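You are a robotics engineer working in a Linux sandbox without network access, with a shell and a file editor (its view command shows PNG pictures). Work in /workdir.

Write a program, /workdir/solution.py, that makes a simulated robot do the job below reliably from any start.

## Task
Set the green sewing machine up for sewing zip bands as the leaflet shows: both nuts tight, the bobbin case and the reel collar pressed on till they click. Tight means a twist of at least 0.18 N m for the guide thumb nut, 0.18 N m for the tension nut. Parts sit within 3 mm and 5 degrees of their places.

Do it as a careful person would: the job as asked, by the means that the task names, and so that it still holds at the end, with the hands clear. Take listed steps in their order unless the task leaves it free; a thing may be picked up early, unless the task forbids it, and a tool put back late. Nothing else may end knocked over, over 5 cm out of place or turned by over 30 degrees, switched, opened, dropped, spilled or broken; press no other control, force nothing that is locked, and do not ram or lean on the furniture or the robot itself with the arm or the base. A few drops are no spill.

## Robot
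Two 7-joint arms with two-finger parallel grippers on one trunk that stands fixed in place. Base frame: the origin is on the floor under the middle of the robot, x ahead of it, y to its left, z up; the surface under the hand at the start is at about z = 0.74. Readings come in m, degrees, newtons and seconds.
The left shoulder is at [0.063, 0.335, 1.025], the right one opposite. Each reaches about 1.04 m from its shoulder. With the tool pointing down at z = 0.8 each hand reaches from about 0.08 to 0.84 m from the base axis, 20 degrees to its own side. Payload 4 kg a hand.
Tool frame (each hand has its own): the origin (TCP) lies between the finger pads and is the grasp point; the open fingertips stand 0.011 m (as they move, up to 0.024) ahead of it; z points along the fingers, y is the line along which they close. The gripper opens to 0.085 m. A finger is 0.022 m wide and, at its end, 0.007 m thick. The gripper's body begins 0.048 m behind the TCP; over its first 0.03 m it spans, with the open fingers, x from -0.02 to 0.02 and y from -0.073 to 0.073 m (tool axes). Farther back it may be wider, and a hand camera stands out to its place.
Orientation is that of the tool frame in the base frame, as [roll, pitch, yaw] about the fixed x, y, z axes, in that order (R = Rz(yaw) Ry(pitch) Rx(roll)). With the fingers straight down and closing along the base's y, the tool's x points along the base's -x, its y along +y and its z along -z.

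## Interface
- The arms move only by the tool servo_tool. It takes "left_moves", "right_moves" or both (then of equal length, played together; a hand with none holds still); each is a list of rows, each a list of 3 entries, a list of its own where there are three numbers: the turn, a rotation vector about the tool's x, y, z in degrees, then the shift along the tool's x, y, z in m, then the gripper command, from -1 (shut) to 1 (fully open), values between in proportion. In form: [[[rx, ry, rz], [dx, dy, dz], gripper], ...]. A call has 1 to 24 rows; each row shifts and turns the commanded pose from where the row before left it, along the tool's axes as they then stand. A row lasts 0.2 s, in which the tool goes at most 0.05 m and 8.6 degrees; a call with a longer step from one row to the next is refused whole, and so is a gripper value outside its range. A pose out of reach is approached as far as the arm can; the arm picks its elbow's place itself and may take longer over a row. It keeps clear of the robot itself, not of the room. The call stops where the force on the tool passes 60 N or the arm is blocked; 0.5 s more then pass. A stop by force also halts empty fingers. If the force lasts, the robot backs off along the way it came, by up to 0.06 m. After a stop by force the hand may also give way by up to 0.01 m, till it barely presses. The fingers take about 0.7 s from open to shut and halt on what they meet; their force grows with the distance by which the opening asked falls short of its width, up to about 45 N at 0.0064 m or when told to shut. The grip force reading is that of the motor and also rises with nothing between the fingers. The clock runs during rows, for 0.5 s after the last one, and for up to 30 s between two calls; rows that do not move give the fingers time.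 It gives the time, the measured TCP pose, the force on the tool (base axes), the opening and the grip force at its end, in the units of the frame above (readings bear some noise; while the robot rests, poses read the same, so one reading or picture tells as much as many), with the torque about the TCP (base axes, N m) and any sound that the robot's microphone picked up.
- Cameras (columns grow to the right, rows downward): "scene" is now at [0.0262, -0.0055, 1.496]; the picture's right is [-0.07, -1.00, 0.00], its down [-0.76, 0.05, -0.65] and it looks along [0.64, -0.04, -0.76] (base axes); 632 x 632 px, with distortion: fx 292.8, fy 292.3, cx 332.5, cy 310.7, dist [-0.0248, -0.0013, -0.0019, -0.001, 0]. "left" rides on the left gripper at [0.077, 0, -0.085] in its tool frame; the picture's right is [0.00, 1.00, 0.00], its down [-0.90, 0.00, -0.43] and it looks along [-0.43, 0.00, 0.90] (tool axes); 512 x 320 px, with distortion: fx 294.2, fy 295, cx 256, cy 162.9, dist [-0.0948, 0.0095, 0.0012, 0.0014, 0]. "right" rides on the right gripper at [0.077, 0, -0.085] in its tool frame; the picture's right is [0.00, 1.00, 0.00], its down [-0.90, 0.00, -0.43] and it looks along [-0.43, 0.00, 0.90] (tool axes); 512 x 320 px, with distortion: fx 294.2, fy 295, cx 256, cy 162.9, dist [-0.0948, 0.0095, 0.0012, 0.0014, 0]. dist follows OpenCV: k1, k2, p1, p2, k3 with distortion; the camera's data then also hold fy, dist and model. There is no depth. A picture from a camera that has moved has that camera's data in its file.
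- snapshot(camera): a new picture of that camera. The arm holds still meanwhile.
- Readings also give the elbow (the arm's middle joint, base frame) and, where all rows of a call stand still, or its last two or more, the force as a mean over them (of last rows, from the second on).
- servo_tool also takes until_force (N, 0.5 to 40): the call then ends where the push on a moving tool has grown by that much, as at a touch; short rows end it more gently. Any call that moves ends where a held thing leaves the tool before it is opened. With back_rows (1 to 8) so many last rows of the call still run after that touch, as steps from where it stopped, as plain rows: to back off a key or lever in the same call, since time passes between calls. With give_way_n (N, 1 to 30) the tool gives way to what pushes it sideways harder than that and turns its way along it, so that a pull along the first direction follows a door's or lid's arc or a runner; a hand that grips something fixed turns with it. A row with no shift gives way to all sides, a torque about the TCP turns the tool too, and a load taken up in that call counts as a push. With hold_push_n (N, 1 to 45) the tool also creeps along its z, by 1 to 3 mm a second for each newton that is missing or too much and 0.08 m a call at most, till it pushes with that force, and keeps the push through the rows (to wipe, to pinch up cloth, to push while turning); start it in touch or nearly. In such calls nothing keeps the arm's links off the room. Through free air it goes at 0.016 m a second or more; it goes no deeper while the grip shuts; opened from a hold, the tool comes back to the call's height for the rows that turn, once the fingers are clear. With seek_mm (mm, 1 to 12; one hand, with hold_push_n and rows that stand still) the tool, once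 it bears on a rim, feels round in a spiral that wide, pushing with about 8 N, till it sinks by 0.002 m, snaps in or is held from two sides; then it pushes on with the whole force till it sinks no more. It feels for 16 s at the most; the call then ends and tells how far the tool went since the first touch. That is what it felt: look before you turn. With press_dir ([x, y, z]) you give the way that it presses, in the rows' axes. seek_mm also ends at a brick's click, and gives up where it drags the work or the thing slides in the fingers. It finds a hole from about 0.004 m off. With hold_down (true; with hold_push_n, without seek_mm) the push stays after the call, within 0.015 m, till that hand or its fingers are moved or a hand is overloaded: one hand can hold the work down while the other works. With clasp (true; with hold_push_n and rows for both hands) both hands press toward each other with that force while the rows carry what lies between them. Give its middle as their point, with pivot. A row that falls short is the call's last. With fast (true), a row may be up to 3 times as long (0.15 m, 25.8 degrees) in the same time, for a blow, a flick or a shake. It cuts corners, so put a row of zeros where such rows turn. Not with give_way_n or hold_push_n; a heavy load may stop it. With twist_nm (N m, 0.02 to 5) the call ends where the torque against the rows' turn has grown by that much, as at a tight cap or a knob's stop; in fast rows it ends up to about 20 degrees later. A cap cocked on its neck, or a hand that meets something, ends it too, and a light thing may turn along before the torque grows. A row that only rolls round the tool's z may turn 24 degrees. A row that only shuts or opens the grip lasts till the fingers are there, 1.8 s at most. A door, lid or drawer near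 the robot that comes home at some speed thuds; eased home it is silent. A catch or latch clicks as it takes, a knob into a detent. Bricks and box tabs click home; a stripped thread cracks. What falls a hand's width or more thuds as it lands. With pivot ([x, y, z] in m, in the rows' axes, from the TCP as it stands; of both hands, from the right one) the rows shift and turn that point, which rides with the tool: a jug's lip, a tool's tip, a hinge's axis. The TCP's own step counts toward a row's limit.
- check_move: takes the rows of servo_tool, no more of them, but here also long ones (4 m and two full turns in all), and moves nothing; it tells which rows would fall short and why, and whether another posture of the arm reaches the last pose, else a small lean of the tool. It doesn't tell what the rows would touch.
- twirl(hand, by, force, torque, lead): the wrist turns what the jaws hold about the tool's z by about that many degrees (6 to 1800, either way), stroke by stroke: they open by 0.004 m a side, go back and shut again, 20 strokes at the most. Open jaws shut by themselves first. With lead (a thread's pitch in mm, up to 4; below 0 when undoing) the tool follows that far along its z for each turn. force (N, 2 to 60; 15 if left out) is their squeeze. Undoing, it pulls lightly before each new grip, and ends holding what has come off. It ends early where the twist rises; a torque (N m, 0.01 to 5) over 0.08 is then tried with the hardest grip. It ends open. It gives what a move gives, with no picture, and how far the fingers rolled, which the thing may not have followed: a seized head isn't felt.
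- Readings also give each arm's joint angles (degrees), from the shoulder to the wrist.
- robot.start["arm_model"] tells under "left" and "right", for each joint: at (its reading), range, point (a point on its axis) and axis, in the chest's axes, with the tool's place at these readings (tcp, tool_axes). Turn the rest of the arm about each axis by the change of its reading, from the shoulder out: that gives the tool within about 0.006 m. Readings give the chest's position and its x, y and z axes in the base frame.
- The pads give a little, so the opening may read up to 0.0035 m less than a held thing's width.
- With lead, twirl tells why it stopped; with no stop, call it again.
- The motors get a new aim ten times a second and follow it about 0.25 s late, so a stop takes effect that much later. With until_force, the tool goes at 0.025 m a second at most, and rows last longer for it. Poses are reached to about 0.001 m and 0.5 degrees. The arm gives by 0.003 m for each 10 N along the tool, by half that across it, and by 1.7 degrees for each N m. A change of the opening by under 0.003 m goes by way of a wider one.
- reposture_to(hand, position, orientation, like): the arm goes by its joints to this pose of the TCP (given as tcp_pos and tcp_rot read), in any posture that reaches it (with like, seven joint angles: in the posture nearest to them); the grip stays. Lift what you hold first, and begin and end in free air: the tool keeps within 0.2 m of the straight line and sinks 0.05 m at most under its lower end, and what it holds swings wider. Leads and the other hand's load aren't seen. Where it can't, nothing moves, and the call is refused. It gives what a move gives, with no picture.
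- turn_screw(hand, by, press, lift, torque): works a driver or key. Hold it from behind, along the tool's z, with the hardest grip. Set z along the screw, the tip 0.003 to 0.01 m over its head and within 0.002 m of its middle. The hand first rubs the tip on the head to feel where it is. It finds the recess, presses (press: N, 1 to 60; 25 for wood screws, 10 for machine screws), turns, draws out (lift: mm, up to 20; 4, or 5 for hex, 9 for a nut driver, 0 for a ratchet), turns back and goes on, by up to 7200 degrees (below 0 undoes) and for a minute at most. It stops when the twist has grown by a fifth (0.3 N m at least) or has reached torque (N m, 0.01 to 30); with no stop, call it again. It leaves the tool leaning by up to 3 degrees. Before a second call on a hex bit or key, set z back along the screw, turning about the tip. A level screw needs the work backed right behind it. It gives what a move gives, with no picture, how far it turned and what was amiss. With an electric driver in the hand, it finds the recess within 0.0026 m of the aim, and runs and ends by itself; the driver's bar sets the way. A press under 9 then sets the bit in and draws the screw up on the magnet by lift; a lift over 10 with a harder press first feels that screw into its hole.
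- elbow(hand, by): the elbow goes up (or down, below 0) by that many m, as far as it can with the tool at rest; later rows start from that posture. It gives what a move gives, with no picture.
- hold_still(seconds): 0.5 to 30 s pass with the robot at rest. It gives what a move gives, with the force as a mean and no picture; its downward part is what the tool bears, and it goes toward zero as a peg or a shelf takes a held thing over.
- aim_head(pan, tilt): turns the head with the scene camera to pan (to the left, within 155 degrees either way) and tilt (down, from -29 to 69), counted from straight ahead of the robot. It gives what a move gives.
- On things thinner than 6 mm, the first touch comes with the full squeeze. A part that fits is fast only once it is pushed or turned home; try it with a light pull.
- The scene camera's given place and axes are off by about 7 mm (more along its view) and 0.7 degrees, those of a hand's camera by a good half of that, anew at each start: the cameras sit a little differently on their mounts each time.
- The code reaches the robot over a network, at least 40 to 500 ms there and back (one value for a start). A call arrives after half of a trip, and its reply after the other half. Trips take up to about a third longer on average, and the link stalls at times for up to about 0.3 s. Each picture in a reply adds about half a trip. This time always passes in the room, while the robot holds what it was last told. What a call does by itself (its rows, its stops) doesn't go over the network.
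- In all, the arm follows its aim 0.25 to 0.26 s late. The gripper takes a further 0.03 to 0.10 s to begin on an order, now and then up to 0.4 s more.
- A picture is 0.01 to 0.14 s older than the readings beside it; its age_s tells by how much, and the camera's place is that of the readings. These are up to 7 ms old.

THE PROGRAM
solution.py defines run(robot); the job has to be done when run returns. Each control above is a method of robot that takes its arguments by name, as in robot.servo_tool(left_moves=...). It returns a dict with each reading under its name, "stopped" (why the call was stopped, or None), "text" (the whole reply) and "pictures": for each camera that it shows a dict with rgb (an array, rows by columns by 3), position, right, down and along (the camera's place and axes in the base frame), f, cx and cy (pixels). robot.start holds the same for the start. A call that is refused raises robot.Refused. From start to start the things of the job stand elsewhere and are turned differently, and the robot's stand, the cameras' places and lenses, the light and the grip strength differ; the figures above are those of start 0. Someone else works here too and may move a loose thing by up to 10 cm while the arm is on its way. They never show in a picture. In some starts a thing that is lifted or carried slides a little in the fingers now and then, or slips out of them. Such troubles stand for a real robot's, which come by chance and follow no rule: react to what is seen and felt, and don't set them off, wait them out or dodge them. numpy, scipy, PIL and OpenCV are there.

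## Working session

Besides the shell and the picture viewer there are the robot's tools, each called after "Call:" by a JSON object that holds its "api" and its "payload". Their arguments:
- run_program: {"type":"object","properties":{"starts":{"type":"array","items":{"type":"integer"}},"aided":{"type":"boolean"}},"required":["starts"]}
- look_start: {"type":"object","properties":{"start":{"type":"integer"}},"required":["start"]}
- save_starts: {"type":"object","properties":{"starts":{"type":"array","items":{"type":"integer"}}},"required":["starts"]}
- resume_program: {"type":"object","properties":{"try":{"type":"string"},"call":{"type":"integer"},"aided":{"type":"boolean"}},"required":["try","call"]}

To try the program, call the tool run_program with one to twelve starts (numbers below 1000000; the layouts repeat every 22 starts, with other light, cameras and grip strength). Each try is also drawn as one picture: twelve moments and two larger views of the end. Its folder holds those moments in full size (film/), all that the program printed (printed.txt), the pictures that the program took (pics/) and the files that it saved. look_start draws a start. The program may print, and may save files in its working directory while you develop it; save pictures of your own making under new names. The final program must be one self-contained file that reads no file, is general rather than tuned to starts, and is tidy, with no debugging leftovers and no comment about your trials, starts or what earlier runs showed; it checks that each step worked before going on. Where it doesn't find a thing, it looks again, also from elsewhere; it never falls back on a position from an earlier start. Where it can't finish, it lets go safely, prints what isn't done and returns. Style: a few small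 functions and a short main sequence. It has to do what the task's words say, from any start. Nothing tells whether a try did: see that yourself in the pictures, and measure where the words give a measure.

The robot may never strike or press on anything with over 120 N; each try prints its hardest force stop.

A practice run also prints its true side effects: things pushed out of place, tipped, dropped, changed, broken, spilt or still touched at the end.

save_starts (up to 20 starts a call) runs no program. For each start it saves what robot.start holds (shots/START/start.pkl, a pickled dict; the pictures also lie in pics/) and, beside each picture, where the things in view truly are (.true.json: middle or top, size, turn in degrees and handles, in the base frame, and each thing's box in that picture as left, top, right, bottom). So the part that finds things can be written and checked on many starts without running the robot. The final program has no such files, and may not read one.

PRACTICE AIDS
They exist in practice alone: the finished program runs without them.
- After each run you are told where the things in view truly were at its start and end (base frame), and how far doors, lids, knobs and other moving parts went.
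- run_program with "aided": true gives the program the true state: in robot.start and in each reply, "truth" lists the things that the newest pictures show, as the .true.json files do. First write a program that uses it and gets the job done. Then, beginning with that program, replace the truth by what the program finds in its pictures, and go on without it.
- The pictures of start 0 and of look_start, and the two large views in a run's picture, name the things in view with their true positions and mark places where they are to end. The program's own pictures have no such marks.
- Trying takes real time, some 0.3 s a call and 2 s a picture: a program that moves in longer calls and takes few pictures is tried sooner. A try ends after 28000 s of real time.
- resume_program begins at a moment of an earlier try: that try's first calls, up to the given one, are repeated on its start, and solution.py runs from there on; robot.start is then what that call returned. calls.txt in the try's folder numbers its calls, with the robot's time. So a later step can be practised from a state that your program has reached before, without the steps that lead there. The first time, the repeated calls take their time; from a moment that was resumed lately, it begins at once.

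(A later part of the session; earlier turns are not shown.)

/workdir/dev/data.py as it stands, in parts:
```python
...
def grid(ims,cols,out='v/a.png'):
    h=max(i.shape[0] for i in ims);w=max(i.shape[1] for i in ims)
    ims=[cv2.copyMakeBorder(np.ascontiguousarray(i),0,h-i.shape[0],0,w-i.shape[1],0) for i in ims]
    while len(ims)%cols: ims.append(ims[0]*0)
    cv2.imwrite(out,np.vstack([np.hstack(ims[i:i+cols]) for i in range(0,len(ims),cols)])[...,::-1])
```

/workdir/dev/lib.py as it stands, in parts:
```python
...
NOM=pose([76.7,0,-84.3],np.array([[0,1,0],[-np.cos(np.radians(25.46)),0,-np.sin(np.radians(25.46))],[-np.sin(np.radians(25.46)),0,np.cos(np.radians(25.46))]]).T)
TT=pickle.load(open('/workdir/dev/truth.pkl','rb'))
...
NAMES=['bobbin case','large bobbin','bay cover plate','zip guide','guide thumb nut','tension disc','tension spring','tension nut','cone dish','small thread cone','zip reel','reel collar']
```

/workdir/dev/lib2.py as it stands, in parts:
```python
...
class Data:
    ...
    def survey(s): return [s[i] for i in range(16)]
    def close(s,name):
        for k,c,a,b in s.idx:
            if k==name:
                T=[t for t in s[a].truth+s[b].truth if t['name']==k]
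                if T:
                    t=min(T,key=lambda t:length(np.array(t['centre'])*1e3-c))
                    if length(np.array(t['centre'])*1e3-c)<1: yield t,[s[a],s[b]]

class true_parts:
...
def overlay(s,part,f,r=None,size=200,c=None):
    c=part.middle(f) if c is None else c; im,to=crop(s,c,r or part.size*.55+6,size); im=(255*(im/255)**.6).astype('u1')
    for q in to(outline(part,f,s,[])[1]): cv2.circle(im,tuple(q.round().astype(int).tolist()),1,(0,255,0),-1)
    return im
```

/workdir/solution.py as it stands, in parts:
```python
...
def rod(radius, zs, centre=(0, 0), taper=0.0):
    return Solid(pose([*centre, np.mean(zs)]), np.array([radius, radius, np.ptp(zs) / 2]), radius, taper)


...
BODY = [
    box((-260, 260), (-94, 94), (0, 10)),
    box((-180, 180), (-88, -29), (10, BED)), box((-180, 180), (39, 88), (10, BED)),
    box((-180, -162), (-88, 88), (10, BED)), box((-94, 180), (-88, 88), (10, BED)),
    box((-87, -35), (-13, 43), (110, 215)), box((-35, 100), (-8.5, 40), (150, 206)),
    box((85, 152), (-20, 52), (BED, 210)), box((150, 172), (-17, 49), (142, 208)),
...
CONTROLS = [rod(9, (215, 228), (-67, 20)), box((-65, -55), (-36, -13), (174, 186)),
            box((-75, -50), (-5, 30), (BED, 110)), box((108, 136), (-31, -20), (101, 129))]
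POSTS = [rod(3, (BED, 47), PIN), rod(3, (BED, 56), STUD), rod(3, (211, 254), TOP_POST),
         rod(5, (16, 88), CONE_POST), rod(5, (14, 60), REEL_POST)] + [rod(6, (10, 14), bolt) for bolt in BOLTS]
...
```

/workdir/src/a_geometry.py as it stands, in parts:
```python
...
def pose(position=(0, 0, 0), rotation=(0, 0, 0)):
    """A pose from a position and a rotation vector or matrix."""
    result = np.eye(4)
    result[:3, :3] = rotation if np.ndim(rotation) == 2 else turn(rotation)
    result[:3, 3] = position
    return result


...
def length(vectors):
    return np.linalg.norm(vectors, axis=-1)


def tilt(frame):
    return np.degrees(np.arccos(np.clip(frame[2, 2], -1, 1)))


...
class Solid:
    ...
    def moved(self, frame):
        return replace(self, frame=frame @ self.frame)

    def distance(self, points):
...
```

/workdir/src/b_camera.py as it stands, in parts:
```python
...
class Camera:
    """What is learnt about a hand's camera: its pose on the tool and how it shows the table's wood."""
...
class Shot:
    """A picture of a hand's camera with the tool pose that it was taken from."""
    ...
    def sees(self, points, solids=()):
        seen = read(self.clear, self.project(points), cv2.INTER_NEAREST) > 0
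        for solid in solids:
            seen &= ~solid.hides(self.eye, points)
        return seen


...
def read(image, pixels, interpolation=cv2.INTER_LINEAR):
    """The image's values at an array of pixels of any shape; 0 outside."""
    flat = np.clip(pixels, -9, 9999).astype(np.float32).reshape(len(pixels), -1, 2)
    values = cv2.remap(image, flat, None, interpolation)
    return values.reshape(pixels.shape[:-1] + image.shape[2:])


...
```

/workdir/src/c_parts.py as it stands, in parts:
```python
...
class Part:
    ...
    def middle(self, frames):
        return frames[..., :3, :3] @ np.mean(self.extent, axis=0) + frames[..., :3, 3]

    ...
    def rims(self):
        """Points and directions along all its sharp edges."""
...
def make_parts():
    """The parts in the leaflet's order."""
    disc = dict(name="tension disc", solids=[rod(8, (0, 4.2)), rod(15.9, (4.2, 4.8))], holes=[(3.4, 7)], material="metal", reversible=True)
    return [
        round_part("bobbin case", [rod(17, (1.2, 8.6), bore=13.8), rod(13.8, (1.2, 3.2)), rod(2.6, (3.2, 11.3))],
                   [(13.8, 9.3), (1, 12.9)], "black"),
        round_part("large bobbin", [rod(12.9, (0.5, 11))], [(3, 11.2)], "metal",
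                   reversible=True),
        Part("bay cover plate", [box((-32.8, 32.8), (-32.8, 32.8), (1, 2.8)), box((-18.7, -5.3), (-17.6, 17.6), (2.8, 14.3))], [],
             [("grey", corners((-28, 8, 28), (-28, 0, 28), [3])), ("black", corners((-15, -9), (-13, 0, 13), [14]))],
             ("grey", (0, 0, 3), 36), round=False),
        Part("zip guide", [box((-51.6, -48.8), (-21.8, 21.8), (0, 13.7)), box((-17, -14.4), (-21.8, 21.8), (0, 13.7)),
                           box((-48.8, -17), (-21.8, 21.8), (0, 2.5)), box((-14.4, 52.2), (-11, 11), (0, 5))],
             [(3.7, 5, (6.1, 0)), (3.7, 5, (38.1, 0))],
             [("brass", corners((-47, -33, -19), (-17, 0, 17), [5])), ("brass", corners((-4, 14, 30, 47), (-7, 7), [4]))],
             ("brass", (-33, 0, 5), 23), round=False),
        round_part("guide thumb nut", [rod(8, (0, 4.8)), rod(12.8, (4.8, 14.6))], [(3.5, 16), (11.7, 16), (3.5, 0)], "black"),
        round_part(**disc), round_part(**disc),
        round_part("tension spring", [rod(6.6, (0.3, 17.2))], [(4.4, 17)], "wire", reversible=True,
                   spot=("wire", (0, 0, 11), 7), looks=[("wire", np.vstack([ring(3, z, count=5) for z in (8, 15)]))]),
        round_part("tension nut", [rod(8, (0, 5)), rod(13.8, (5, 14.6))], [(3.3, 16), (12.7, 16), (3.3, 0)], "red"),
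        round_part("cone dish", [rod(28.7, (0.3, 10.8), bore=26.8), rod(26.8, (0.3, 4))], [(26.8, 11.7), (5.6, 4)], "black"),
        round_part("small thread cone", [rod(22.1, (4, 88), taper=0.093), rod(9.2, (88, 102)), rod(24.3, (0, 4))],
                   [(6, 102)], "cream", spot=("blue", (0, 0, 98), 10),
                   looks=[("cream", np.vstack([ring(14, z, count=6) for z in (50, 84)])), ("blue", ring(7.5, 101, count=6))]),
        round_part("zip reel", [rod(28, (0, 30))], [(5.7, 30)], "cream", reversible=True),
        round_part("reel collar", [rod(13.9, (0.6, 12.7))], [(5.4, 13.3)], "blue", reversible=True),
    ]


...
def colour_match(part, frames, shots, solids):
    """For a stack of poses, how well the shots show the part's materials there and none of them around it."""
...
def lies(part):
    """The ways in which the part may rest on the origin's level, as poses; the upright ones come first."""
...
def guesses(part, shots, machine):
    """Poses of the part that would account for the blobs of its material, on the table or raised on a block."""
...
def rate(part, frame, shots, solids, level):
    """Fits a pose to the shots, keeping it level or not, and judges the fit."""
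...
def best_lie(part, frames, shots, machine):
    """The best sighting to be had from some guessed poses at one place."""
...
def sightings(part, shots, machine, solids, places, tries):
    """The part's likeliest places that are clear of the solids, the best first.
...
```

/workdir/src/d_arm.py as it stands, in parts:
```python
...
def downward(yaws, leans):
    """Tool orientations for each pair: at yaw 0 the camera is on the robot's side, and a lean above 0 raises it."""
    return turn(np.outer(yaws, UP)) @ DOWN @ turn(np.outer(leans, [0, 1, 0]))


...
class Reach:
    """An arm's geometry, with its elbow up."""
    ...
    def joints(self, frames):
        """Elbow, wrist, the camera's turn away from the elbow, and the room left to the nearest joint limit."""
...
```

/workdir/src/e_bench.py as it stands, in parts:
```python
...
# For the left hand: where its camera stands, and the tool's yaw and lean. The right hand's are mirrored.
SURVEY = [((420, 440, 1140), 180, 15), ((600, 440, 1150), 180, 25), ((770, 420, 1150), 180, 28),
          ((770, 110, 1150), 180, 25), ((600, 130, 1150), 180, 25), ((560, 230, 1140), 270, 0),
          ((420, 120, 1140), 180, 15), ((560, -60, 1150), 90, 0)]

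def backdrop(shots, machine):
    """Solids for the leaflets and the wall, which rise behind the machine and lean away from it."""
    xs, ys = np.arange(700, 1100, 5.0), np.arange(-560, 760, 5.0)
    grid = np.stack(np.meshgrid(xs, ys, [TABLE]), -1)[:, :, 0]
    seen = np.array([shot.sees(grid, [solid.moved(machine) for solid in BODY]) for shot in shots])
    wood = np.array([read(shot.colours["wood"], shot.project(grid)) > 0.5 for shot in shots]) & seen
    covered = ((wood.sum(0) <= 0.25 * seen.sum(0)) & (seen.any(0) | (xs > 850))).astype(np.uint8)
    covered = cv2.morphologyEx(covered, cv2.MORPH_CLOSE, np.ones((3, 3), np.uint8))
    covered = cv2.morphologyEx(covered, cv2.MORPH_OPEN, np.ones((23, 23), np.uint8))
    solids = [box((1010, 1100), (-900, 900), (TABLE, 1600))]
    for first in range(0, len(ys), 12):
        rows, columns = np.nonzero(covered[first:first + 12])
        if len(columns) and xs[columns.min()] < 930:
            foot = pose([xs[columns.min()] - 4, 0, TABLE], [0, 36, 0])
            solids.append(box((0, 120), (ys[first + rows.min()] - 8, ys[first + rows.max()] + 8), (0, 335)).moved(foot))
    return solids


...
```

View /workdir/start0/pics/000_scene.png

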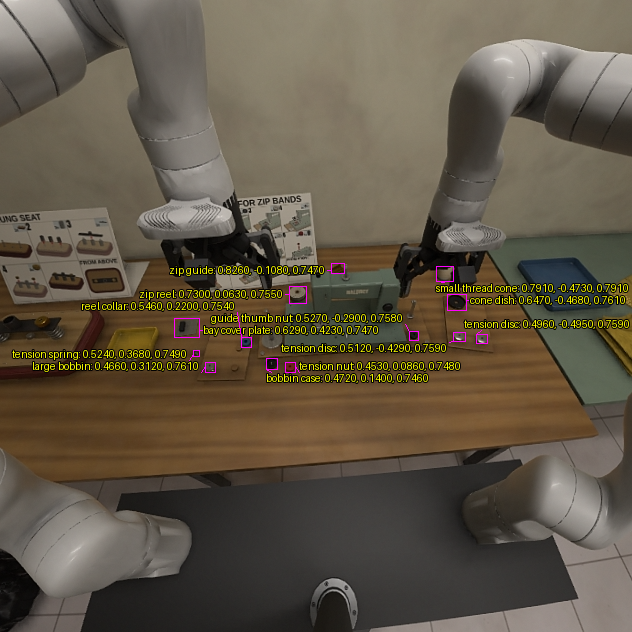

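```bash
cd /workdir && cat > dev/t0.py <<'E'
from lib import *
import collections
print(collections.Counter(t['name'] for n in range(22) for t in TT[n]))
for k in NAMES:
    print(k,' '.join('%d:(%d,%d,%d%s)'%(n,t['centre'][0]*1e3,t['centre'][1]*1e3,round(t['foot_top_z'][0]*1e3-740),',t%d'%t['tilt'] if t['tilt']>3 else '') for n in range(22) for t in TT[n] if t['name']==k))
print([ (n,[round(x*1e3) for x in t['centre'][:2]]) for n in range(22) for t in TT[n] if 'sewing' in t['name']])
for t in TT[0]: print(t)
E
python dev/t0.py; cat dev/data.py; ls v
```

```text
Counter({'tension disc': 44, 'parts block': 44, 'large bobbin': 22, 'bay cover plate': 22, 'zip guide': 22, 'tension spring': 22, 'cone dish': 22, 'small thread cone': 22, 'zip reel': 22, 'bobbin case': 22, 'guide thumb nut': 22, 'tension nut': 22, 'reel collar': 22, 'leaflet': 22, 'scrap tray': 21, 'brass thumb nut': 4})
bobbin case 0:(472,140,0) 1:(587,253,-2,t18) 2:(516,27,0) 3:(439,195,0) 4:(709,430,0) 5:(757,372,0) 6:(602,196,10) 7:(739,73,0) 8:(428,-10,0) 9:(505,305,0) 10:(435,182,0) 11:(662,470,0) 12:(602,269,10) 13:(712,378,0) 14:(632,444,8) 15:(528,513,0) 16:(534,231,-2,t15) 17:(573,462,0) 18:(442,85,0) 19:(442,67,0) 20:(458,485,0) 21:(483,222,-3,t27)
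large bobbin 0:(466,312,16) 1:(577,365,16) 2:(577,415,16) 3:(537,360,16) 4:(577,365,16) 5:(502,457,16) 6:(568,387,16) 7:(554,317,16) 8:(507,299,16) 9:(491,424,16) 10:(556,308,16) 11:(577,415,16) 12:(527,415,16) 13:(518,303,16) 14:(537,463,16) 15:(536,431,16) 16:(540,349,16) 17:(532,369,16) 18:(515,248,16) 19:(472,459,16) 20:(523,407,16) 21:(532,407,16)
bay cover plate 0:(629,423,0) 1:(757,467,0) 2:(468,425,0) 3:(699,261,8) 4:(474,270,0) 5:(653,249,10) 6:(700,409,0,t9) 7:(730,303,8) 8:(699,320,0,t7) 9:(730,347,0) 10:(728,282,8) 11:(459,198,0) 12:(733,462,0,t6) 13:(675,284,8) 14:(718,411,0,t10) 15:(387,377,0) 16:(677,385,0,t6) 17:(717,405,0,t8) 18:(381,277,0) 19:(664,272,10) 20:(679,351,8) 21:(474,323,0,t7)
zip guide 0:(826,-108,0) 1:(832,-423,0) 2:(622,-210,9) 3:(711,-566,0) 4:(411,-321,0) 5:(699,-442,-2,t14) 6:(464,-537,0) 7:(512,-314,10) 8:(726,-325,0) 9:(753,-64,0) 10:(765,-119,0) 11:(790,-158,0) 12:(765,42,0) 13:(888,-204,0) 14:(808,-77,0) 15:(357,-148,0) 16:(827,-457,0) 17:(572,-467,0,t9) 18:(577,-579,8) 19:(824,-306,0) 20:(535,-214,10) 21:(433,-365,0)
guide thumb nut 0:(527,-290,10) 1:(439,-405,0) 2:(791,-1,0) 3:(875,-233,0) 4:(469,-72,0) 5:(624,-219,10) 6:(859,-125,0) 7:(796,-475,0) 8:(547,-299,10) 9:(405,-306,0) 10:(600,-383,0,t180) 11:(821,-249,0) 12:(726,-67,0) 13:(462,-498,0) 14:(376,-253,0) 15:(388,-231,0) 16:(754,-303,0) 17:(522,-245,10) 18:(824,-438,0) 19:(645,-208,10) 20:(765,-188,0) 21:(698,-467,0)
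tension disc 0:(512,-429,16) 0:(496,-495,16) 1:(577,-357,16) 1:(577,-425,16) 2:(488,-329,16) 2:(479,-397,16) 3:(522,-404,16) 3:(526,-471,16) 4:(577,-357,16) 4:(577,-425,16) 5:(528,-363,16) 5:(541,-430,16) 6:(526,-352,16) 6:(528,-420,16) 7:(501,-421,16) 7:(497,-488,16) 8:(452,-407,16) 8:(438,-474,16) 9:(527,-307,16) 9:(527,-375,16) 10:(574,-437,16) 10:(563,-504,16) 11:(545,-383,16) 11:(568,-446,16) 12:(525,-303,16) 12:(527,-371,16) 13:(552,-425,16) 13:(557,-493,16) 14:(595,-264,16) 14:(574,-329,16) 15:(554,-352,16) 15:(586,-412,16) 16:(510,-443,16) 16:(499,-510,16) 17:(405,-436,16) 17:(442,-493,16) 18:(493,-441,16) 18:(456,-499,16) 19:(484,-292,16) 19:(455,-353,16) 20:(480,-308,16) 20:(479,-376,16) 21:(551,-306,16) 21:(558,-374,16)
tension spring 0:(524,368,0) 1:(586,312,8) 2:(590,482,0) 3:(512,191,0) 4:(675,210,10) 5:(459,119,0) 6:(702,90,0) 7:(485,380,0) 8:(474,378,0) 9:(453,233,0) 10:(577,361,0) 11:(532,102,0) 12:(454,246,0) 13:(524,375,0) 14:(756,312,0) 15:(466,325,0) 16:(485,271,8) 17:(674,262,0) 18:(546,110,14) 19:(476,122,0) 20:(697,465,0) 21:(596,145,18)
tension nut 0:(453,86,0) 1:(743,202,-6,t33) 2:(498,327,0) 3:(439,66,0) 4:(748,339,8) 5:(485,315,0) 6:(662,178,10) 7:(402,243,0) 8:(643,402,0) 9:(729,183,0) 10:(336,260,0) 11:(733,292,-4,t25) 12:(353,346,0) 13:(535,437,0) 14:(625,273,10) 15:(447,52,0) 16:(426,54,0) 17:(631,184,10) 18:(725,335,0) 19:(473,225,-4,t90) 20:(633,521,0) 21:(509,468,0)
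cone dish 0:(647,-468,16) 1:(717,-362,16) 2:(626,-353,16) 3:(662,-400,16) 4:(717,-362,16) 5:(667,-342,16) 6:(666,-352,16) 7:(640,-433,16) 8:(588,-440,16) 9:(667,-312,16) 10:(712,-465,16) 11:(678,-339,16) 12:(666,-304,16) 13:(692,-421,16) 14:(727,-311,16) 15:(680,-290,16) 16:(647,-470,16) 17:(526,-365,16) 18:(608,-521,16) 19:(608,-356,16) 20:(620,-314,16) 21:(691,-298,16)
small thread cone 0:(791,-473,0) 1:(882,-198,0) 2:(488,-177,0) 3:(804,-207,0) 4:(905,-316,0) 5:(827,-117,0) 6:(594,-534,0) 7:(785,-316,0) 8:(771,-66,0) 9:(536,-493,0) 10:(417,-361,0) 11:(482,-42,0) 12:(557,-486,0) 13:(785,-417,0) 14:(805,56,0) 15:(804,-80,0) 16:(745,-207,0) 17:(793,-241,0) 18:(858,-236,0) 19:(803,1,0) 20:(721,-479,0) 21:(718,-104,0)
zip reel 0:(730,63,0) 1:(488,67,0) 2:(710,524,0) 3:(747,97,0) 4:(780,75,0) 5:(829,16,0) 6:(780,-71,0) 7:(773,-61,0) 8:(774,-215,0) 9:(763,79,0) 10:(784,-24,0) 11:(812,-13,0) 12:(738,269,0) 13:(382,-11,0) 14:(605,548,0) 15:(329,118,0) 16:(828,-85,0) 17:(753,46,0) 18:(452,-134,0) 19:(714,424,0) 20:(425,32,0) 21:(780,-9,0)
reel collar 0:(546,220,8) 1:(655,189,10) 2:(794,89,0) 3:(599,122,10) 4:(788,243,0) 5:(763,477,0) 6:(387,110,0) 7:(624,120,10) 8:(427,352,0) 9:(593,424,8) 10:(445,-77,0) 11:(535,223,-2,t36) 12:(543,506,0) 13:(775,39,0) 14:(413,431,0) 15:(718,276,0) 16:(654,123,10) 17:(624,363,8) 18:(565,393,0) 19:(356,190,0) 20:(694,46,-2,t25) 21:(705,233,0)
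[]
{'name': 'large bobbin', 'centre': [0.466, 0.312, 0.761], 'size': [0.026, 0.026, 0.011], 'yaw': -93.0, 'tilt': 0, 'foot_top_z': [0.756, 0.767]}
{'name': 'bay cover plate', 'centre': [0.629, 0.423, 0.747], 'size': [0.066, 0.066, 0.015], 'yaw': -84.0, 'tilt': 0, 'foot_top_z': [0.74, 0.755]}
{'name': 'zip guide', 'centre': [0.826, -0.108, 0.747], 'size': [0.104, 0.044, 0.014], 'yaw': -148.0, 'tilt': 0, 'foot_top_z': [0.74, 0.754]}
{'name': 'tension disc', 'centre': [0.512, -0.429, 0.759], 'size': [0.032, 0.032, 0.007], 'yaw': -104.0, 'tilt': 0, 'foot_top_z': [0.756, 0.763]}
{'name': 'tension disc', 'centre': [0.496, -0.495, 0.759], 'size': [0.032, 0.032, 0.007], 'yaw': -104.0, 'tilt': 0, 'foot_top_z': [0.756, 0.763]}
{'name': 'tension spring', 'centre': [0.524, 0.368, 0.749], 'size': [0.014, 0.014, 0.018], 'yaw': 91.0, 'tilt': 0, 'foot_top_z': [0.74, 0.758]}
{'name': 'cone dish', 'centre': [0.647, -0.468, 0.761], 'size': [0.058, 0.058, 0.011], 'yaw': -104.0, 'tilt': 0, 'foot_top_z': [0.756, 0.767]}
{'name': 'small thread cone', 'centre': [0.791, -0.473, 0.791], 'size': [0.052, 0.052, 0.102], 'yaw': 84.0, 'tilt': 0, 'foot_top_z': [0.74, 0.842]}
{'name': 'zip reel', 'centre': [0.73, 0.063, 0.755], 'size': [0.056, 0.056, 0.03], 'yaw': -177.0, 'tilt': 0, 'foot_top_z': [0.74, 0.77]}
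{'name': 'bobbin case', 'centre': [0.472, 0.14, 0.746], 'size': [0.034, 0.034, 0.013], 'yaw': -14.0, 'tilt': 0, 'foot_top_z': [0.74, 0.753]}
{'name': 'guide thumb nut', 'centre': [0.527, -0.29, 0.758], 'size': [0.026, 0.026, 0.016], 'yaw': 103.0, 'tilt': 0, 'foot_top_z': [0.75, 0.766]}
{'name': 'tension nut', 'centre': [0.453, 0.086, 0.748], 'size': [0.028, 0.028, 0.016], 'yaw': 75.0, 'tilt': 0, 'foot_top_z': [0.74, 0.756]}
{'name': 'reel collar', 'centre': [0.546, 0.22, 0.754], 'size': [0.028, 0.028, 0.013], 'yaw': -20.0, 'tilt': 0, 'foot_top_z': [0.748, 0.761]}
{'name': 'parts block', 'centre': [0.534, 0.275, 0.748], 'size': [0.135, 0.21, 0.016], 'yaw': -93.0, 'tilt': 0, 'foot_top_z': [0.74, 0.756]}
{'name': 'parts block', 'centre': [0.572, -0.48, 0.748], 'size': [0.135, 0.21, 0.016], 'yaw': -104.0, 'tilt': 0, 'foot_top_z': [0.74, 0.756]}
{'name': 'leaflet', 'centre': [0.885, 0.202, 0.873], 'size': [0.42, 0.193, 0.265], 'yaw': -86.0, 'tilt': 0, 'foot_top_z': [0.74, 1.005]}
{'name': 'scrap tray', 'centre': [0.567, 0.57, 0.752], 'size': [0.13, 0.11, 0.025], 'yaw': -90.0, 'tilt': 0, 'foot_top_z': [0.74, 0.765]}
import pickle,glob,json,numpy as np,cv2
np.set_printoptions(suppress=True,precision=1,linewidth=170)
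def survey(n):
    f=sorted(glob.glob(f'runs/02[567]_start{n}/survey.pkl'))[0]; return pickle.load(open(f,'rb'))
def truth(n):
    T=[]
    src=[s['truth'] or [] for s in survey(n)]+[json.load(open(f)) for f in glob.glob(f'shots/{n}/pics/*.true.json')]
    for L in src:
        if isinstance(L,dict): L=L.get('things',[])
        for t in L:
            if not any(t['name']==u['name'] and np.allclose(t['centre'],u['centre'],atol=.01) for u in T): T.append(t)
    return T
def grid(ims,cols,out='v/a.png'):
    h=max(i.shape[0] for i in ims);w=max(i.shape[1] for i in ims)
    ims=[cv2.copyMakeBorder(np.ascontiguousarray(i),0,h-i.shape[0],0,w-i.shape[1],0) for i in ims]
    while len(ims)%cols: ims.append(ims[0]*0)
    cv2.imwrite(out,np.vstack([np.hstack(ims[i:i+cols]) for i in range(0,len(ims),cols)])[...,::-1])
a.png
all0.png
all1.png
all2.png
b.png
c.png
```

```bash
cd /workdir && cat runs/0[12]*_start0/printed.txt | grep -o "stop[^|]*" | sed 's/[0-9.]\+/N/g' | cut -c1-260 | sort | uniq -c | sort -rn | head -20; ls runs/024_start0; tail -30 runs/024_start0/calls.txt | cut -c1-220; cat dev/base3.py | head -90
```

```text
     11 stopped in row N (right hand): the force on the tool changed by as much as was asked; the commanded pose now lies on the row's line, as far along as the tool got  
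     11 stopped in row N (left hand): the force on the tool changed by as much as was asked; the commanded pose now lies on the row's line, as far along as the tool got  
      7 stopped in row N (right hand): the torque grew by the amount asked; the commanded pose is now the measured one  
      3 stopped in row N (left hand): the force on the tool changed by as much as was asked; the commanded pose now lies on the row's line, as far along as the tool got {'heard': 'snap'} 
      2 stopped in row N (right hand): the held thing left the tool; the commanded pose is now the measured one  
      2 stopped in row N (left hand): it sank and bears again, or is held from two sides; the commanded pose is now the measured one']
      1 stopped: it turns too hard, or the strokes slip, at about N N m
      1 stopped in row N (right hand): the torque grew by the amount asked; the commanded pose is now the measured one
      1 stopped in row N (right hand): the force on the tool passed its limit at N N (the readings are from after the stop); the commanded pose is now the measured one {'stops so far': 'N, the hardest at N N'} 
      1 stopped in row N (right hand): it sank and bears again, or is held from two sides; the commanded pose is now the measured one']
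      1 stopped in row N (right hand): it sank and bears again, or is held from two sides; the commanded pose is now the measured one {'the right tool went since the first touch': [-N, N, N]} 
      1 stopped in row N (left hand): the torque grew by the amount asked; the commanded pose is now the measured one  
      1 stopped in row N (left hand): the force on the tool changed by as much as was asked; the commanded pose now lies on the row's line, as far along as the tool got
      1 stopped in row N (left hand): it sank and bears again, or is held from two sides; the commanded pose is now the measured one {'the left tool went since the first touch': [-N, N, -N]} 
      1 stopped in row N (left hand): it sank and bears again, or is held from two sides; the commanded pose is now the measured one {'the left tool went since the first touch': [-N, -N, -N]} 
calls.txt
film
film.png
pics
printed.txt
shot_left_000.pkl
shot_left_001.pkl
shot_left_002.pkl
shot_left_003.pkl
shot_left_004.pkl
shot_left_005.pkl
shot_left_006.pkl
shot_left_007.pkl
shot_left_008.pkl
shot_left_009.pkl
shot_left_010.pkl
shot_left_011.pkl
shot_left_012.pkl
shot_left_013.pkl
shot_right_000.pkl
shot_right_001.pkl
shot_right_002.pkl
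shot_right_003.pkl
shot_right_004.pkl
shot_right_005.pkl
shot_right_006.pkl
shot_right_007.pkl
shot_right_008.pkl
shot_right_009.pkl
shot_right_010.pkl
shot_right_011.pkl
shot_right_012.pkl
shot_right_013.pkl
solution.py
647 1157.0 s servo_tool
648 1157.1 s snapshot
649 1160.8 s servo_tool
650 1161.9 s hold_still
651 1162.0 s snapshot
652 1164.0 s servo_tool
653 1168.0 s servo_tool
654 1169.2 s servo_tool
655 1171.2 s servo_tool
656 1173.5 s servo_tool
657 1175.4 s servo_tool
658 1177.8 s servo_tool
659 1177.9 s snapshot
660 1180.0 s servo_tool
661 1182.4 s servo_tool
662 1184.2 s servo_tool
663 1186.4 s servo_tool
664 1186.5 s snapshot
665 1189.4 s servo_tool
666 1189.5 s snapshot
667 1190.8 s servo_tool
668 1190.9 s snapshot
669 1192.4 s servo_tool
670 1192.5 s snapshot
671 1194.8 s servo_tool
672 1194.9 s snapshot
673 1196.0 s servo_tool
674 1198.0 s servo_tool
675 1198.1 s snapshot
676 1201.8 s servo_tool
import numpy as np, cv2, pickle
from scipy.spatial.transform import Rotation as Rot
np.set_printoptions(suppress=True,precision=1,linewidth=170)
DOWN=np.diag([-1.,1,-1]); UP=np.array([0,0,1.])
def rot(v): return Rot.from_rotvec(np.radians(v)).as_matrix()
def rvec(R): return np.degrees(Rot.from_matrix(R).as_rotvec())
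def orient(yaw,lean=(0,0)): return rot([lean[1],-lean[0],0])@rot([0,0,yaw])@DOWN
def pose(yaw,al=0): return rot([0,0,yaw])@DOWN@rot([0,al,0])
def split(R):
    z=R[:,2]; h=np.hypot(z[0],z[1]); lean=z[:2]/max(h,1e-9)*np.degrees(np.arctan2(h,-z[2]))
    Z=orient(0,lean).T@R
    return -np.degrees(np.arctan2(Z[1,0],Z[0,0])),lean
def tip(w): return np.interp(w,[0,20,40,60,85],[23.9,24.2,22.5,18.7,10.8])
class Arm:
    def __init__(s, robot, side):
        s.r, s.side = robot, side; s.sh=np.array([60,335 if side=='left' else -335,1025.])
        s.take(robot.start); s.g = 1.0 if s.open>84 else s.open/42.5-1; s.n=0; s.sync()
        if robot.start[side+'_gripper_force']>15: s.g=max(-1,(s.open-8)/42.5-1)
    def take(s, rep):
        s.rep = rep
        s.pos = np.array(rep[s.side+'_tcp_pos'])*1e3; s.rot = Rot.from_euler('xyz', rep[s.side+'_tcp_rot'], degrees=True).as_matrix()
        s.q=np.array(rep[s.side+'_joint angles']); s.f=np.array(rep[s.side+'_force']); s.open=rep[s.side+'_opening']*1e3; s.tq=np.array(rep[s.side+'_ft_torque'])
        return rep
    def az(s,p,R):
        w=p-309.5*R[:,2]-s.sh; return np.degrees(np.arctan2(w[1],w[0]))
    def sync(s): s.cp,s.cR,s.k=s.pos.copy(),s.rot.copy(),1
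    def path(s,p,R,step=45):
        y0,l0=split(s.cR); y1,l1=split(R)
        roll0=180-s.q[6] if s.side=='left' else 180+s.q[6]
        a0=s.az(s.cp,s.cR); y0+=360*np.round((a0+roll0-y0)/360)
        a1=s.az(p,R); y1=a1+(y1-a1)%360
        if abs((y1-y0+180)%360-180)<25 and abs(y1-y0)>180 and not 20<(y1-a1)<340: y1=y0+(y1-y0+180)%360-180
        n=int(np.ceil(max(np.linalg.norm(p-s.cp)/step,(abs(y1-y0)+np.linalg.norm(l1-l0))/8,1)))
        ts=list(np.arange(1,n)/n)+[(n-1+t)/n for t in (0.5,0.8,0.93,0.98,1)]
        return [(s.cp+(p-s.cp)*t,orient(y0+(y1-y0)*t,l0+(l1-l0)*t)) for t in ts]
    def play(s,poses,idle=0,learn=True,**k):
        for i in range(0,len(poses),22):
            p,R=s.cp,s.cR; rows=[]
            for q,Q in poses[i:i+22]:
                a,d=rvec(R.T@Q).round(1),(R.T@(q-p)).round(1); rows.append([a.tolist(),(d/1e3).round(4).tolist(),s.g]); p,R=p+R@d,R@rot(a)
            last=i+22>=len(poses)
            if last: rows+=[[[0,0,0],[0,0,0],s.g]]*idle
            rep=s.take(s.r.servo_tool(**{s.side+'_moves':rows},**k)); s.cp,s.cR=p,R
            if rep['stopped'] or ('hold_push_n' in k): s.sync(); break
            if learn and last and np.linalg.norm(s.f)<3:
                s.k+=1; g=max(1/s.k,0.25)
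                if np.linalg.norm(s.pos-s.cp)>4: g=1;s.k=1
                s.cp=s.cp+g*(s.pos-s.cp); s.cR=rot(g*rvec(s.rot@s.cR.T))@s.cR
        return rep
    def say(s,*a):
        ex={k:v for k,v in s.rep.items() if not k.startswith(('left_','right_','chest','head','clock','text','stopped','pictures','truth','left joints','right joints'))}
        print(s.side[0],*a,'| tcp',s.pos,'F',s.f,'T',np.round(s.tq,2).tolist(),'w %.1f'%s.open,'gf',s.rep[s.side+'_gripper_force'],s.rep['stopped'] or '',ex or '',s.q if abs(s.q[6])>160 else '')
    def go(s,p,R=None,step=45,**k):
        p=np.array(p,float); R=s.cR if R is None else R
        rep=s.play(s.path(p,R,step),1,**k)
        if rep['stopped'] or np.linalg.norm(s.pos-p)>2.5: s.say('go',p)
        return rep
    def push(s,d,F,step=4,v=-UP):
        n=int(np.ceil(d/step)); s.play([(s.cp+v*d*(i+1)/n,s.cR) for i in range(n)],0,until_force=F); s.say('push',d,F)
    def press(s,F,n=6,**k):
        s.play([(s.cp,s.cR)]*n,0,hold_push_n=F,press_dir=(s.cR.T@-UP).tolist(),**k); s.say('press',F,k)
    def grip(s,w,idle=0):
        s.g=float(np.clip(w/42.5-1,-1,1)); return s.take(s.r.servo_tool(**{s.side+'_moves':[[[0,0,0],[0,0,0],s.g]]*(1+idle)}))
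    def snap(s,*names):
        r=s.r.snapshot(camera=s.side); p=r['pictures'][s.side]
        pickle.dump(dict(p,side=s.side,tcp=s.pos/1e3,rot=s.rot,open=s.open/1e3,truth=r.get('truth')),open(f'shot_{s.side}_{s.n:03d}.pkl','wb')); s.n+=1
        T=r.get('truth') or []
        if isinstance(T,dict): T=T.get('things',[])
        for t in T:
            if t['name'] in names: print('   truth',t['name'],t['centre'],'yaw',t['yaw'],'tilt',t['tilt'],t['foot_top_z'])
        return p
    def at(s,c,R,w): return np.array(c,float)-R[:,2]*tip(w)
    def pick(s,c,R,w,hi=900,extra=12,sq=8):
        p=s.at(c,R,w); s.go(np.r_[s.cp[:2],max(hi,s.cp[2])]); s.go(np.r_[p[:2],s.cp[2]],R); s.grip(w+extra)
        s.go(p+UP*15); s.go(p,step=5); s.grip(w-sq,1); s.say('gripped'); s.go(p+UP*30,step=10); s.say('lifted')
    def carry(s,c,R,w,hi=900,above=15):
        p=s.at(c,R,w)+UP*above; s.go(np.r_[s.cp[:2],hi]); s.go(np.r_[p[:2],hi],R); s.go(p+UP*10); s.go(p,step=5); s.say('over')
CAM=np.array([76.5,0,-84.3]); AL=np.array([-0.43,0,0.903])
def view(arm, target, dist, R,*names):
    arm.go(np.array(target)-R@(CAM+AL*dist),R); arm.take(arm.r.hold_still(seconds=0.5))
    return arm.snap(*names)
def M(u,v,z): return np.array([587.+v,-80-u,z])

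def swing(A,c,deg,dz=0,**k):
    n=int(np.ceil(abs(deg)/8)); P=[]
    for i in range(1,n+1):
        T=rot([0,0,deg*i/n]); P.append((c+T@(A.cp-c)+UP*dz*i/n,T@A.cR))
    return A.play(P,0,learn=False,**k)
def seek(A,F,mm,n=3):
    A.play([(A.cp,A.cR)]*n,0,hold_push_n=F,seek_mm=mm,press_dir=(A.cR.T@-UP).tolist()); A.say('seek',A.rep['clock']); print('    ',[l for l in A.rep['text'].split('\n') if not l.startswith(('left','right','chest','head','clock','truth'))][:3])
```

```bash
cd /workdir && cat > dev/t0.py <<'E'
from lib2 import *
ims=[]
for n in (6,9,12):
    D=Data(n); S=D.survey; B=true_parts(n); part=B.parts[10]
    sol=[s.moved(D.m) for s in BODY+POSTS+CONTROLS]+backdrop(S,D.m)
    F=guesses(part,S,D.m); d=length(part.middle(F)-part.c); print(n,part.c,np.sort(d)[:5])
    blinds=[s.moved(D.m) for s in BODY]
    print(colour_match(part,part.pose[None],S,blinds), [(round(g.sure,2),part.middle(g.pose).round()) for g in sightings(part,S,D.m,sol,5,3)])
    print([round(s.distance(part.c)) for s in sol[-12:]])
    V=[s for s in S if s.sees(part.c[None],blinds)[0]]; print(len(V),rate(part,part.pose,V[:4],blinds,True).sure)
    ims+=[overlay(s,part,part.pose,size=170) for s in V[:6]]
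grid(ims,6)
E
python dev/t0.py
```

```text
6 [ 594. -534.  791.] [ 3.9 10.  14.6 15.5 17.5]
[0.6] [(np.float64(0.22), array([820., 253., 799.])), (np.float64(0.19), array([812., 231., 807.])), (np.float64(0.11), array([801., 217., 778.])), (np.float64(0.07), array([393., 109., 792.]))]
[573, 554, 372, 416, 549, 603, 658, 716, 772, 829, 887, 946]
1 0.3501707187747368
9 [ 536. -493.  791.] [ 3.3  9.6 14.9 16.5 17.4]
[0.6] [(np.float64(0.18), array([829., 378., 806.])), (np.float64(0.12), array([598., 428., 808.])), (np.float64(0.08), array([809., 376., 777.])), (np.float64(0.07), array([ 868., -691.,  778.]))]
[381, 474, 644, 699, 755, 811, 868, 924, 981, 1039, 1102, 1185]
2 0.6455596127270989
12 [ 557. -486.  791.] [ 3.6  9.4 13.6 14.6 14.7]
[0.6] [(np.float64(0.18), array([820., 367., 798.])), (np.float64(0.14), array([812., 429., 777.])), (np.float64(0.12), array([800., 409., 767.])), (np.float64(0.09), array([554., 490., 791.])), (np.float64(0.04), array([552., 505., 791.]))]
[557, 374, 453, 628, 683, 740, 796, 854, 911, 969, 1027, 1093]
1 0.36746529250548393
```

View /workdir/v/a.png

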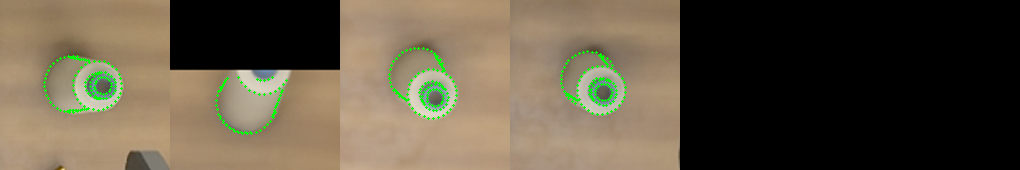

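```bash
cd /workdir && cat > dev/t0.py <<'E'
from lib2 import *
for n in (6,9,12):
    D=Data(n); S=D.survey; B=true_parts(n); part=B.parts[10]
    sol=[s.moved(D.m) for s in BODY+POSTS+CONTROLS]+backdrop(S,D.m)
    F=guesses(part,S,D.m); M=part.middle(F); d=length(M-part.c)
    blinds=[s.moved(D.m) for s in BODY]
    match=colour_match(part,F,S,blinds); ok=np.min([s.distance(M) for s in sol],0)>2
    o=np.argsort(-np.where(ok,match,-9))[:8]
    print(n,[(M[i].round().tolist(),round(match[i],2),round(tilt(F[i]))) for i in o]); print(match[d<12]*100)
    g=best_lie(part,[F[d.argmin()]],S,D.m); print(g.sure,part.middle(g.pose))
E
python dev/t0.py
```

```text
6 [([388.0, 110.0, 799.0], np.float64(0.5), 180), ([387.0, 110.0, 799.0], np.float64(0.5), 180), ([387.0, 110.0, 807.0], np.float64(0.49), 180), ([384.0, 108.0, 791.0], np.float64(0.48), 180), ([387.0, 107.0, 799.0], np.float64(0.48), 180), ([797.0, 230.0, 774.0], np.float64(0.47), 90), ([799.0, 233.0, 766.0], np.float64(0.47), 90), ([791.0, 205.0, 766.0], np.float64(0.47), 90)]
[29.5 27.9]
0.3512630173766546 [ 593.3 -535.   790.2]
9 [([810.0, 373.0, 774.0], np.float64(0.54), 90), ([809.0, 374.0, 782.0], np.float64(0.53), 90), ([812.0, 373.0, 766.0], np.float64(0.53), 90), ([810.0, 420.0, 774.0], np.float64(0.51), 90), ([809.0, 421.0, 782.0], np.float64(0.51), 90), ([806.0, 396.0, 766.0], np.float64(0.51), 90), ([804.0, 397.0, 774.0], np.float64(0.5), 90), ([812.0, 420.0, 766.0], np.float64(0.5), 90)]
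[30.  29.3]
0.6487017404042628 [ 535.9 -493.1  792.4]
12 [([806.0, 360.0, 774.0], np.float64(0.56), 90), ([804.0, 360.0, 782.0], np.float64(0.56), 90), ([801.0, 382.0, 766.0], np.float64(0.54), 90), ([808.0, 359.0, 766.0], np.float64(0.54), 90), ([800.0, 383.0, 774.0], np.float64(0.54), 90), ([798.0, 384.0, 782.0], np.float64(0.52), 90), ([801.0, 431.0, 766.0], np.float64(0.52), 90), ([799.0, 425.0, 774.0], np.float64(0.51), 90)]
[28.9 28.1]
0.36777146310345465 [ 556.4 -486.   789.8]
```

```bash
cd /workdir && cat > dev/t0.py <<'E'
from lib2 import *
D=Data(9); s0=D.survey[0]; A=Reach(np.array([60,335,1025.]))
def cover(SV):
    shots=[]
    for sign in (1,-1):
        for eye,yaw,lean in SV:
            axes=downward([yaw*sign],[lean])[0]; tool=pose(np.multiply(eye,[1,sign,1])-axes@NOM[:3,3],axes)
            if sign>0: print(round(A.joints(tool[None])[3][0]),end=' ')
            shots.append(Shot(dict(rgb=s0.rgb,f=294,fy=294,cx=256,cy=160,dist=s0.lens),Camera(NOM),tool,85))
    print()
    for z in (750,838):
        for x in range(930,290,-40):
            P=np.array([[x,y,z] for y in range(660,-1,-30)],float); print(x,''.join(str(min(9,c)) for c in sum(s.sees(P,D.body).astype(int) for s in shots)),end='   ')
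            if (930-x)//40%4==3: print()
        print()
cover(SURVEY)
cover([((400, 440, 1160), 180, 15), ((500, 480, 1170), 180, 22), ((600, 440, 1170), 180, 25), ((690, 480, 1170), 180, 28),((770, 420, 1160), 180, 30),
          ((770, 110, 1150), 180, 25), ((600, 130, 1150), 180, 25), ((560, 230, 1140), 270, 0),
          ((420, 120, 1140), 180, 15), ((560, -60, 1150), 90, 0)])
E
python dev/t0.py
```

```text
39 27 33 45 32 22 41 11 
930 11111122222233444456654   890 11111122222223455556766   850 11111122222222555557766   810 22222344444444788888888   
770 22222255544455888888888   730 22222255555566999988888   690 21112255555542667887677   650 11112255555442540000000   
610 11122254444443442440000   570 11111133333345644640000   530 21122245555555850000000   490 11122245554444789997778   
450 11122244444455777777778   410 11122234444455677777778   370 11111133333233555555566   330 11111133222233455555566   

930 11111111122222333322322   890 11111111122222334432334   850 11111111122222234444454   810 11111111122222345544566   
770 22211111233334444755666   730 22211222345533557866776   690 21111222345543458877764   650 11111222344433455444334   
610 11111111123333454330012   570 11111111223333445443444   530 11001111223211346555654   490 11112222334333457666776   
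450 11112222234433556666776   410 11111111123333334554554   370 11111111123222333444554   330 11111111122222334444556   

44 35 31 32 31 45 32 22 41 11 
930 22222233333344555567654   890 22222233333334566667766   850 22222233333333666668766   810 33333455555555899999988   
770 33333366655566999998988   730 32223366666676999998988   690 33334477777764888997777   650 33334477777664760000000   
610 22344476666554662660000   570 22333355555456754860000   530 33344467777766860000000   490 23344467776665899998878   
450 22233355555566888888878   410 12333345555556788887778   370 11333355555344566666566   330 11222244333233455566666   

930 11111111122222333332322   890 22222222233333445442334   850 22222222233333345454454   810 22222222233333456544566   
770 33333333455555555755666   730 33322333456644668966776   690 22222333456654568977764   650 32234444565565677544334   
610 22233333344444676430012   570 22333333445444556543444   530 22223333445422456655654   490 22223333445544568766776   
450 22223333345544667666776   410 11122222233334445554554   370 11122222233222344544554   330 11222222233222334544556   
```

```bash
cd /workdir && python - <<'E'
import re
s=open('src/c_parts.py').read()
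s=s.replace('solids=[rod(8, (0, 4.2)), rod(15.9, (4.2, 4.8))]','solids=[rod(12.4, (0.5, 4.2), taper=-1.7), rod(15.9, (4.2, 4.8))]')
open('src/c_parts.py','w').write(s)
s=open('src/e_bench.py').read()
a=s.index('SURVEY = ['); b=s.index('\n\n\ndef backdrop')
s=s[:a]+'''SURVEY = [((400, 440, 1160), 180, 15), ((500, 480, 1170), 180, 22), ((600, 440, 1170), 180, 25),
          ((690, 480, 1170), 180, 28), ((770, 420, 1160), 180, 30), ((770, 110, 1150), 180, 25),
          ((600, 130, 1150), 180, 25), ((560, 230, 1140), 270, 0), ((420, 120, 1140), 180, 15),
          ((560, -60, 1150), 90, 0)]'''+s[b:]
open('src/e_bench.py','w').write(s)
E
export OMP_NUM_THREADS=1; python dev/t_close.py 5
cat > dev/t_conf.py <<'E'
from lib2 import *
from multiprocessing import Pool
cv2.setNumThreads(1)
PAIRS=[(1,5),(5,1),(0,4),(4,0),(0,1),(4,1),(1,0),(1,4),(1,11),(11,9),(6,1),(6,5),(6,4),(6,11),(8,10),(10,9),(10,8),(2,8),(5,0)]
def job(n):
    D=Data(n); P={p.name:p for p in make_parts()}; sol=[s.moved(D.m) for s in BODY+POSTS]; R={}
    for a,b in PAIRS:
        part=P[NAMES[a]]
        for t,V in list(D.close(NAMES[b]))[:1]:
            c=np.array(t['centre'])*1e3; F=guesses(part,V,D.m); F=F[length((part.middle(F)-c)[:,:2])<30]
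            if not len(F): continue
            g=best_lie(part,[pose(np.r_[c[:2],c[2]]-part.middle(l)*[1,1,1])@l for l in lies(part)[:14]],V,D.m); R[a,b]=(round(float(g.sure),2),n)
    return R
R=Pool(2).map(job,range(0,22,2))
for a,b in PAIRS: print(NAMES[a],'on',NAMES[b],sorted([r[a,b] for r in R if (a,b) in r])[::-1][:4])
E
python dev/t_conf.py
```

```text
tension disc missing [] err mean [ 0.1 -0.3  3.3] sd [0.3 0.4 0.4] max [1.  1.  3.9] t 1.9 tilt sd 0.0
   true  [(14, 0.53, 8.89), (3, 0.64, 12.76), (1, 0.65, 13.04)] false [(17, 0.16, [262.0, -642.0, 748.0]), (1, 0.16, [430.0, -416.0, 745.0])]
large bobbin on tension disc [(0.41, 8), (0.41, 0), (0.4, 6), (0.39, 18)]
tension disc on large bobbin [(0.38, 16), (0.38, 0), (0.37, 12), (0.37, 6)]
bobbin case on guide thumb nut [(0.46, 2), (0.31, 12), (0.31, 8), (0.28, 6)]
guide thumb nut on bobbin case [(0.38, 16), (0.38, 12), (0.37, 20), (0.36, 4)]
bobbin case on large bobbin [(0.15, 12), (0.13, 14), (0.12, 10), (0.12, 4)]
guide thumb nut on large bobbin [(0.39, 12), (0.33, 14), (0.32, 10), (0.22, 4)]
large bobbin on bobbin case [(0.44, 16), (0.44, 12), (0.41, 0), (0.38, 10)]
large bobbin on guide thumb nut [(0.68, 10), (0.66, 8), (0.61, 0), (0.56, 16)]
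large bobbin on reel collar [(0.19, 10), (0.15, 6)]
reel collar on small thread cone [(0.34, 2), (0.32, 10), (0.3, 14), (0.3, 6)]
tension spring on large bobbin [(0.26, 14), (0.25, 4), (0.25, 0), (0.24, 12)]
tension spring on tension disc [(0.28, 4), (0.27, 6), (0.26, 0), (0.25, 20)]
tension spring on guide thumb nut [(0.37, 10), (0.26, 12), (0.25, 20), (0.25, 16)]
tension spring on reel collar [(0.29, 2), (0.28, 16), (0.27, 18), (0.24, 20)]
cone dish on zip reel [(0.27, 0), (0.25, 12), (0.23, 20)]
zip reel on small thread cone [(0.26, 4), (0.23, 18), (0.21, 16), (0.21, 6)]
zip reel on cone dish []
bay cover plate on cone dish [(0.32, 6), (0.32, 4), (0.31, 18), (0.3, 16)]
tension disc on bobbin case [(0.47, 16), (0.4, 12), (0.38, 0), (0.36, 10)]
```

```bash
cd /workdir && cat > dev/t0.py <<'E'
from lib2 import *
P=make_parts()
for p in P: print(p.name,p.extent,len(p.rims))
part=P[5]; print(np.unique(np.c_[length(part.rims[:,:2]).round(1),part.rims[:,2].round(1)],axis=0))
ims=[]
for n in (0,3,14):
    D=Data(n); t,V=next(D.close('tension disc')); c=np.array(t['centre'])*1e3
    g=min(sightings(part,V,D.m,[],3,20),key=lambda g:length(part.middle(g.pose)-c)); print(g.pose[:3,3],c,g.sure,tilt(g.pose))
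    ims+=[overlay(s,part,g.pose,size=240) for s in V]+[overlay(s,part,pose([0,0,0]),size=240,c=c) for s in V]
grid(ims,4)
E
python dev/t0.py
```

```text
bobbin case (array([-17. , -16.9,   1.2]), array([17. , 16.9, 12.9])) 149
large bobbin (array([-12.8, -12.9,   0.5]), array([12.9, 12.9, 11.2])) 63
bay cover plate (array([-32.8, -32.8,   1. ]), array([32.8, 32.8, 14.3])) 128
zip guide (array([-51.6, -21.8,   0. ]), array([52.2, 21.8, 13.7])) 177
guide thumb nut (array([-12.7, -12.8,   0. ]), array([12.8, 12.8, 16. ])) 140
tension disc (array([-15.8, -15.9,   4.2]), array([15.9, 15.9,  7. ])) 72
tension disc (array([-15.8, -15.9,   4.2]), array([15.9, 15.9,  7. ])) 72
tension spring (array([-6.5, -6.6,  0.3]), array([ 6.6,  6.6, 17.2])) 49
tension nut (array([-13.8, -13.7,   0. ]), array([13.8, 13.7, 16. ])) 141
cone dish (array([-28.7, -28.7,   0.3]), array([28.7, 28.7, 11.7])) 188
small thread cone (array([-25.9, -26. ,   0. ]), array([ 26.,  26., 102.])) 209
zip reel (array([-27.9, -28. ,   0. ]), array([28., 28., 30.])) 102
reel collar (array([-13.9, -13.8,   0.6]), array([13.9, 13.8, 13.3])) 68
[[ 3.4  7. ]
 [15.9  4.2]
 [15.9  4.8]]
[ 495.8 -494.9  756.5] [ 496. -495.  759.] 0.827322080365121 1.2074182697257333e-06
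[ 526.1 -471.8  756.8] [ 526. -471.  759.] 0.6394450382592277 8.537736462515939e-07
[ 574.9 -329.6  756.5] [ 574. -329.  759.] 0.5324728373935954 8.537736462515939e-07
```

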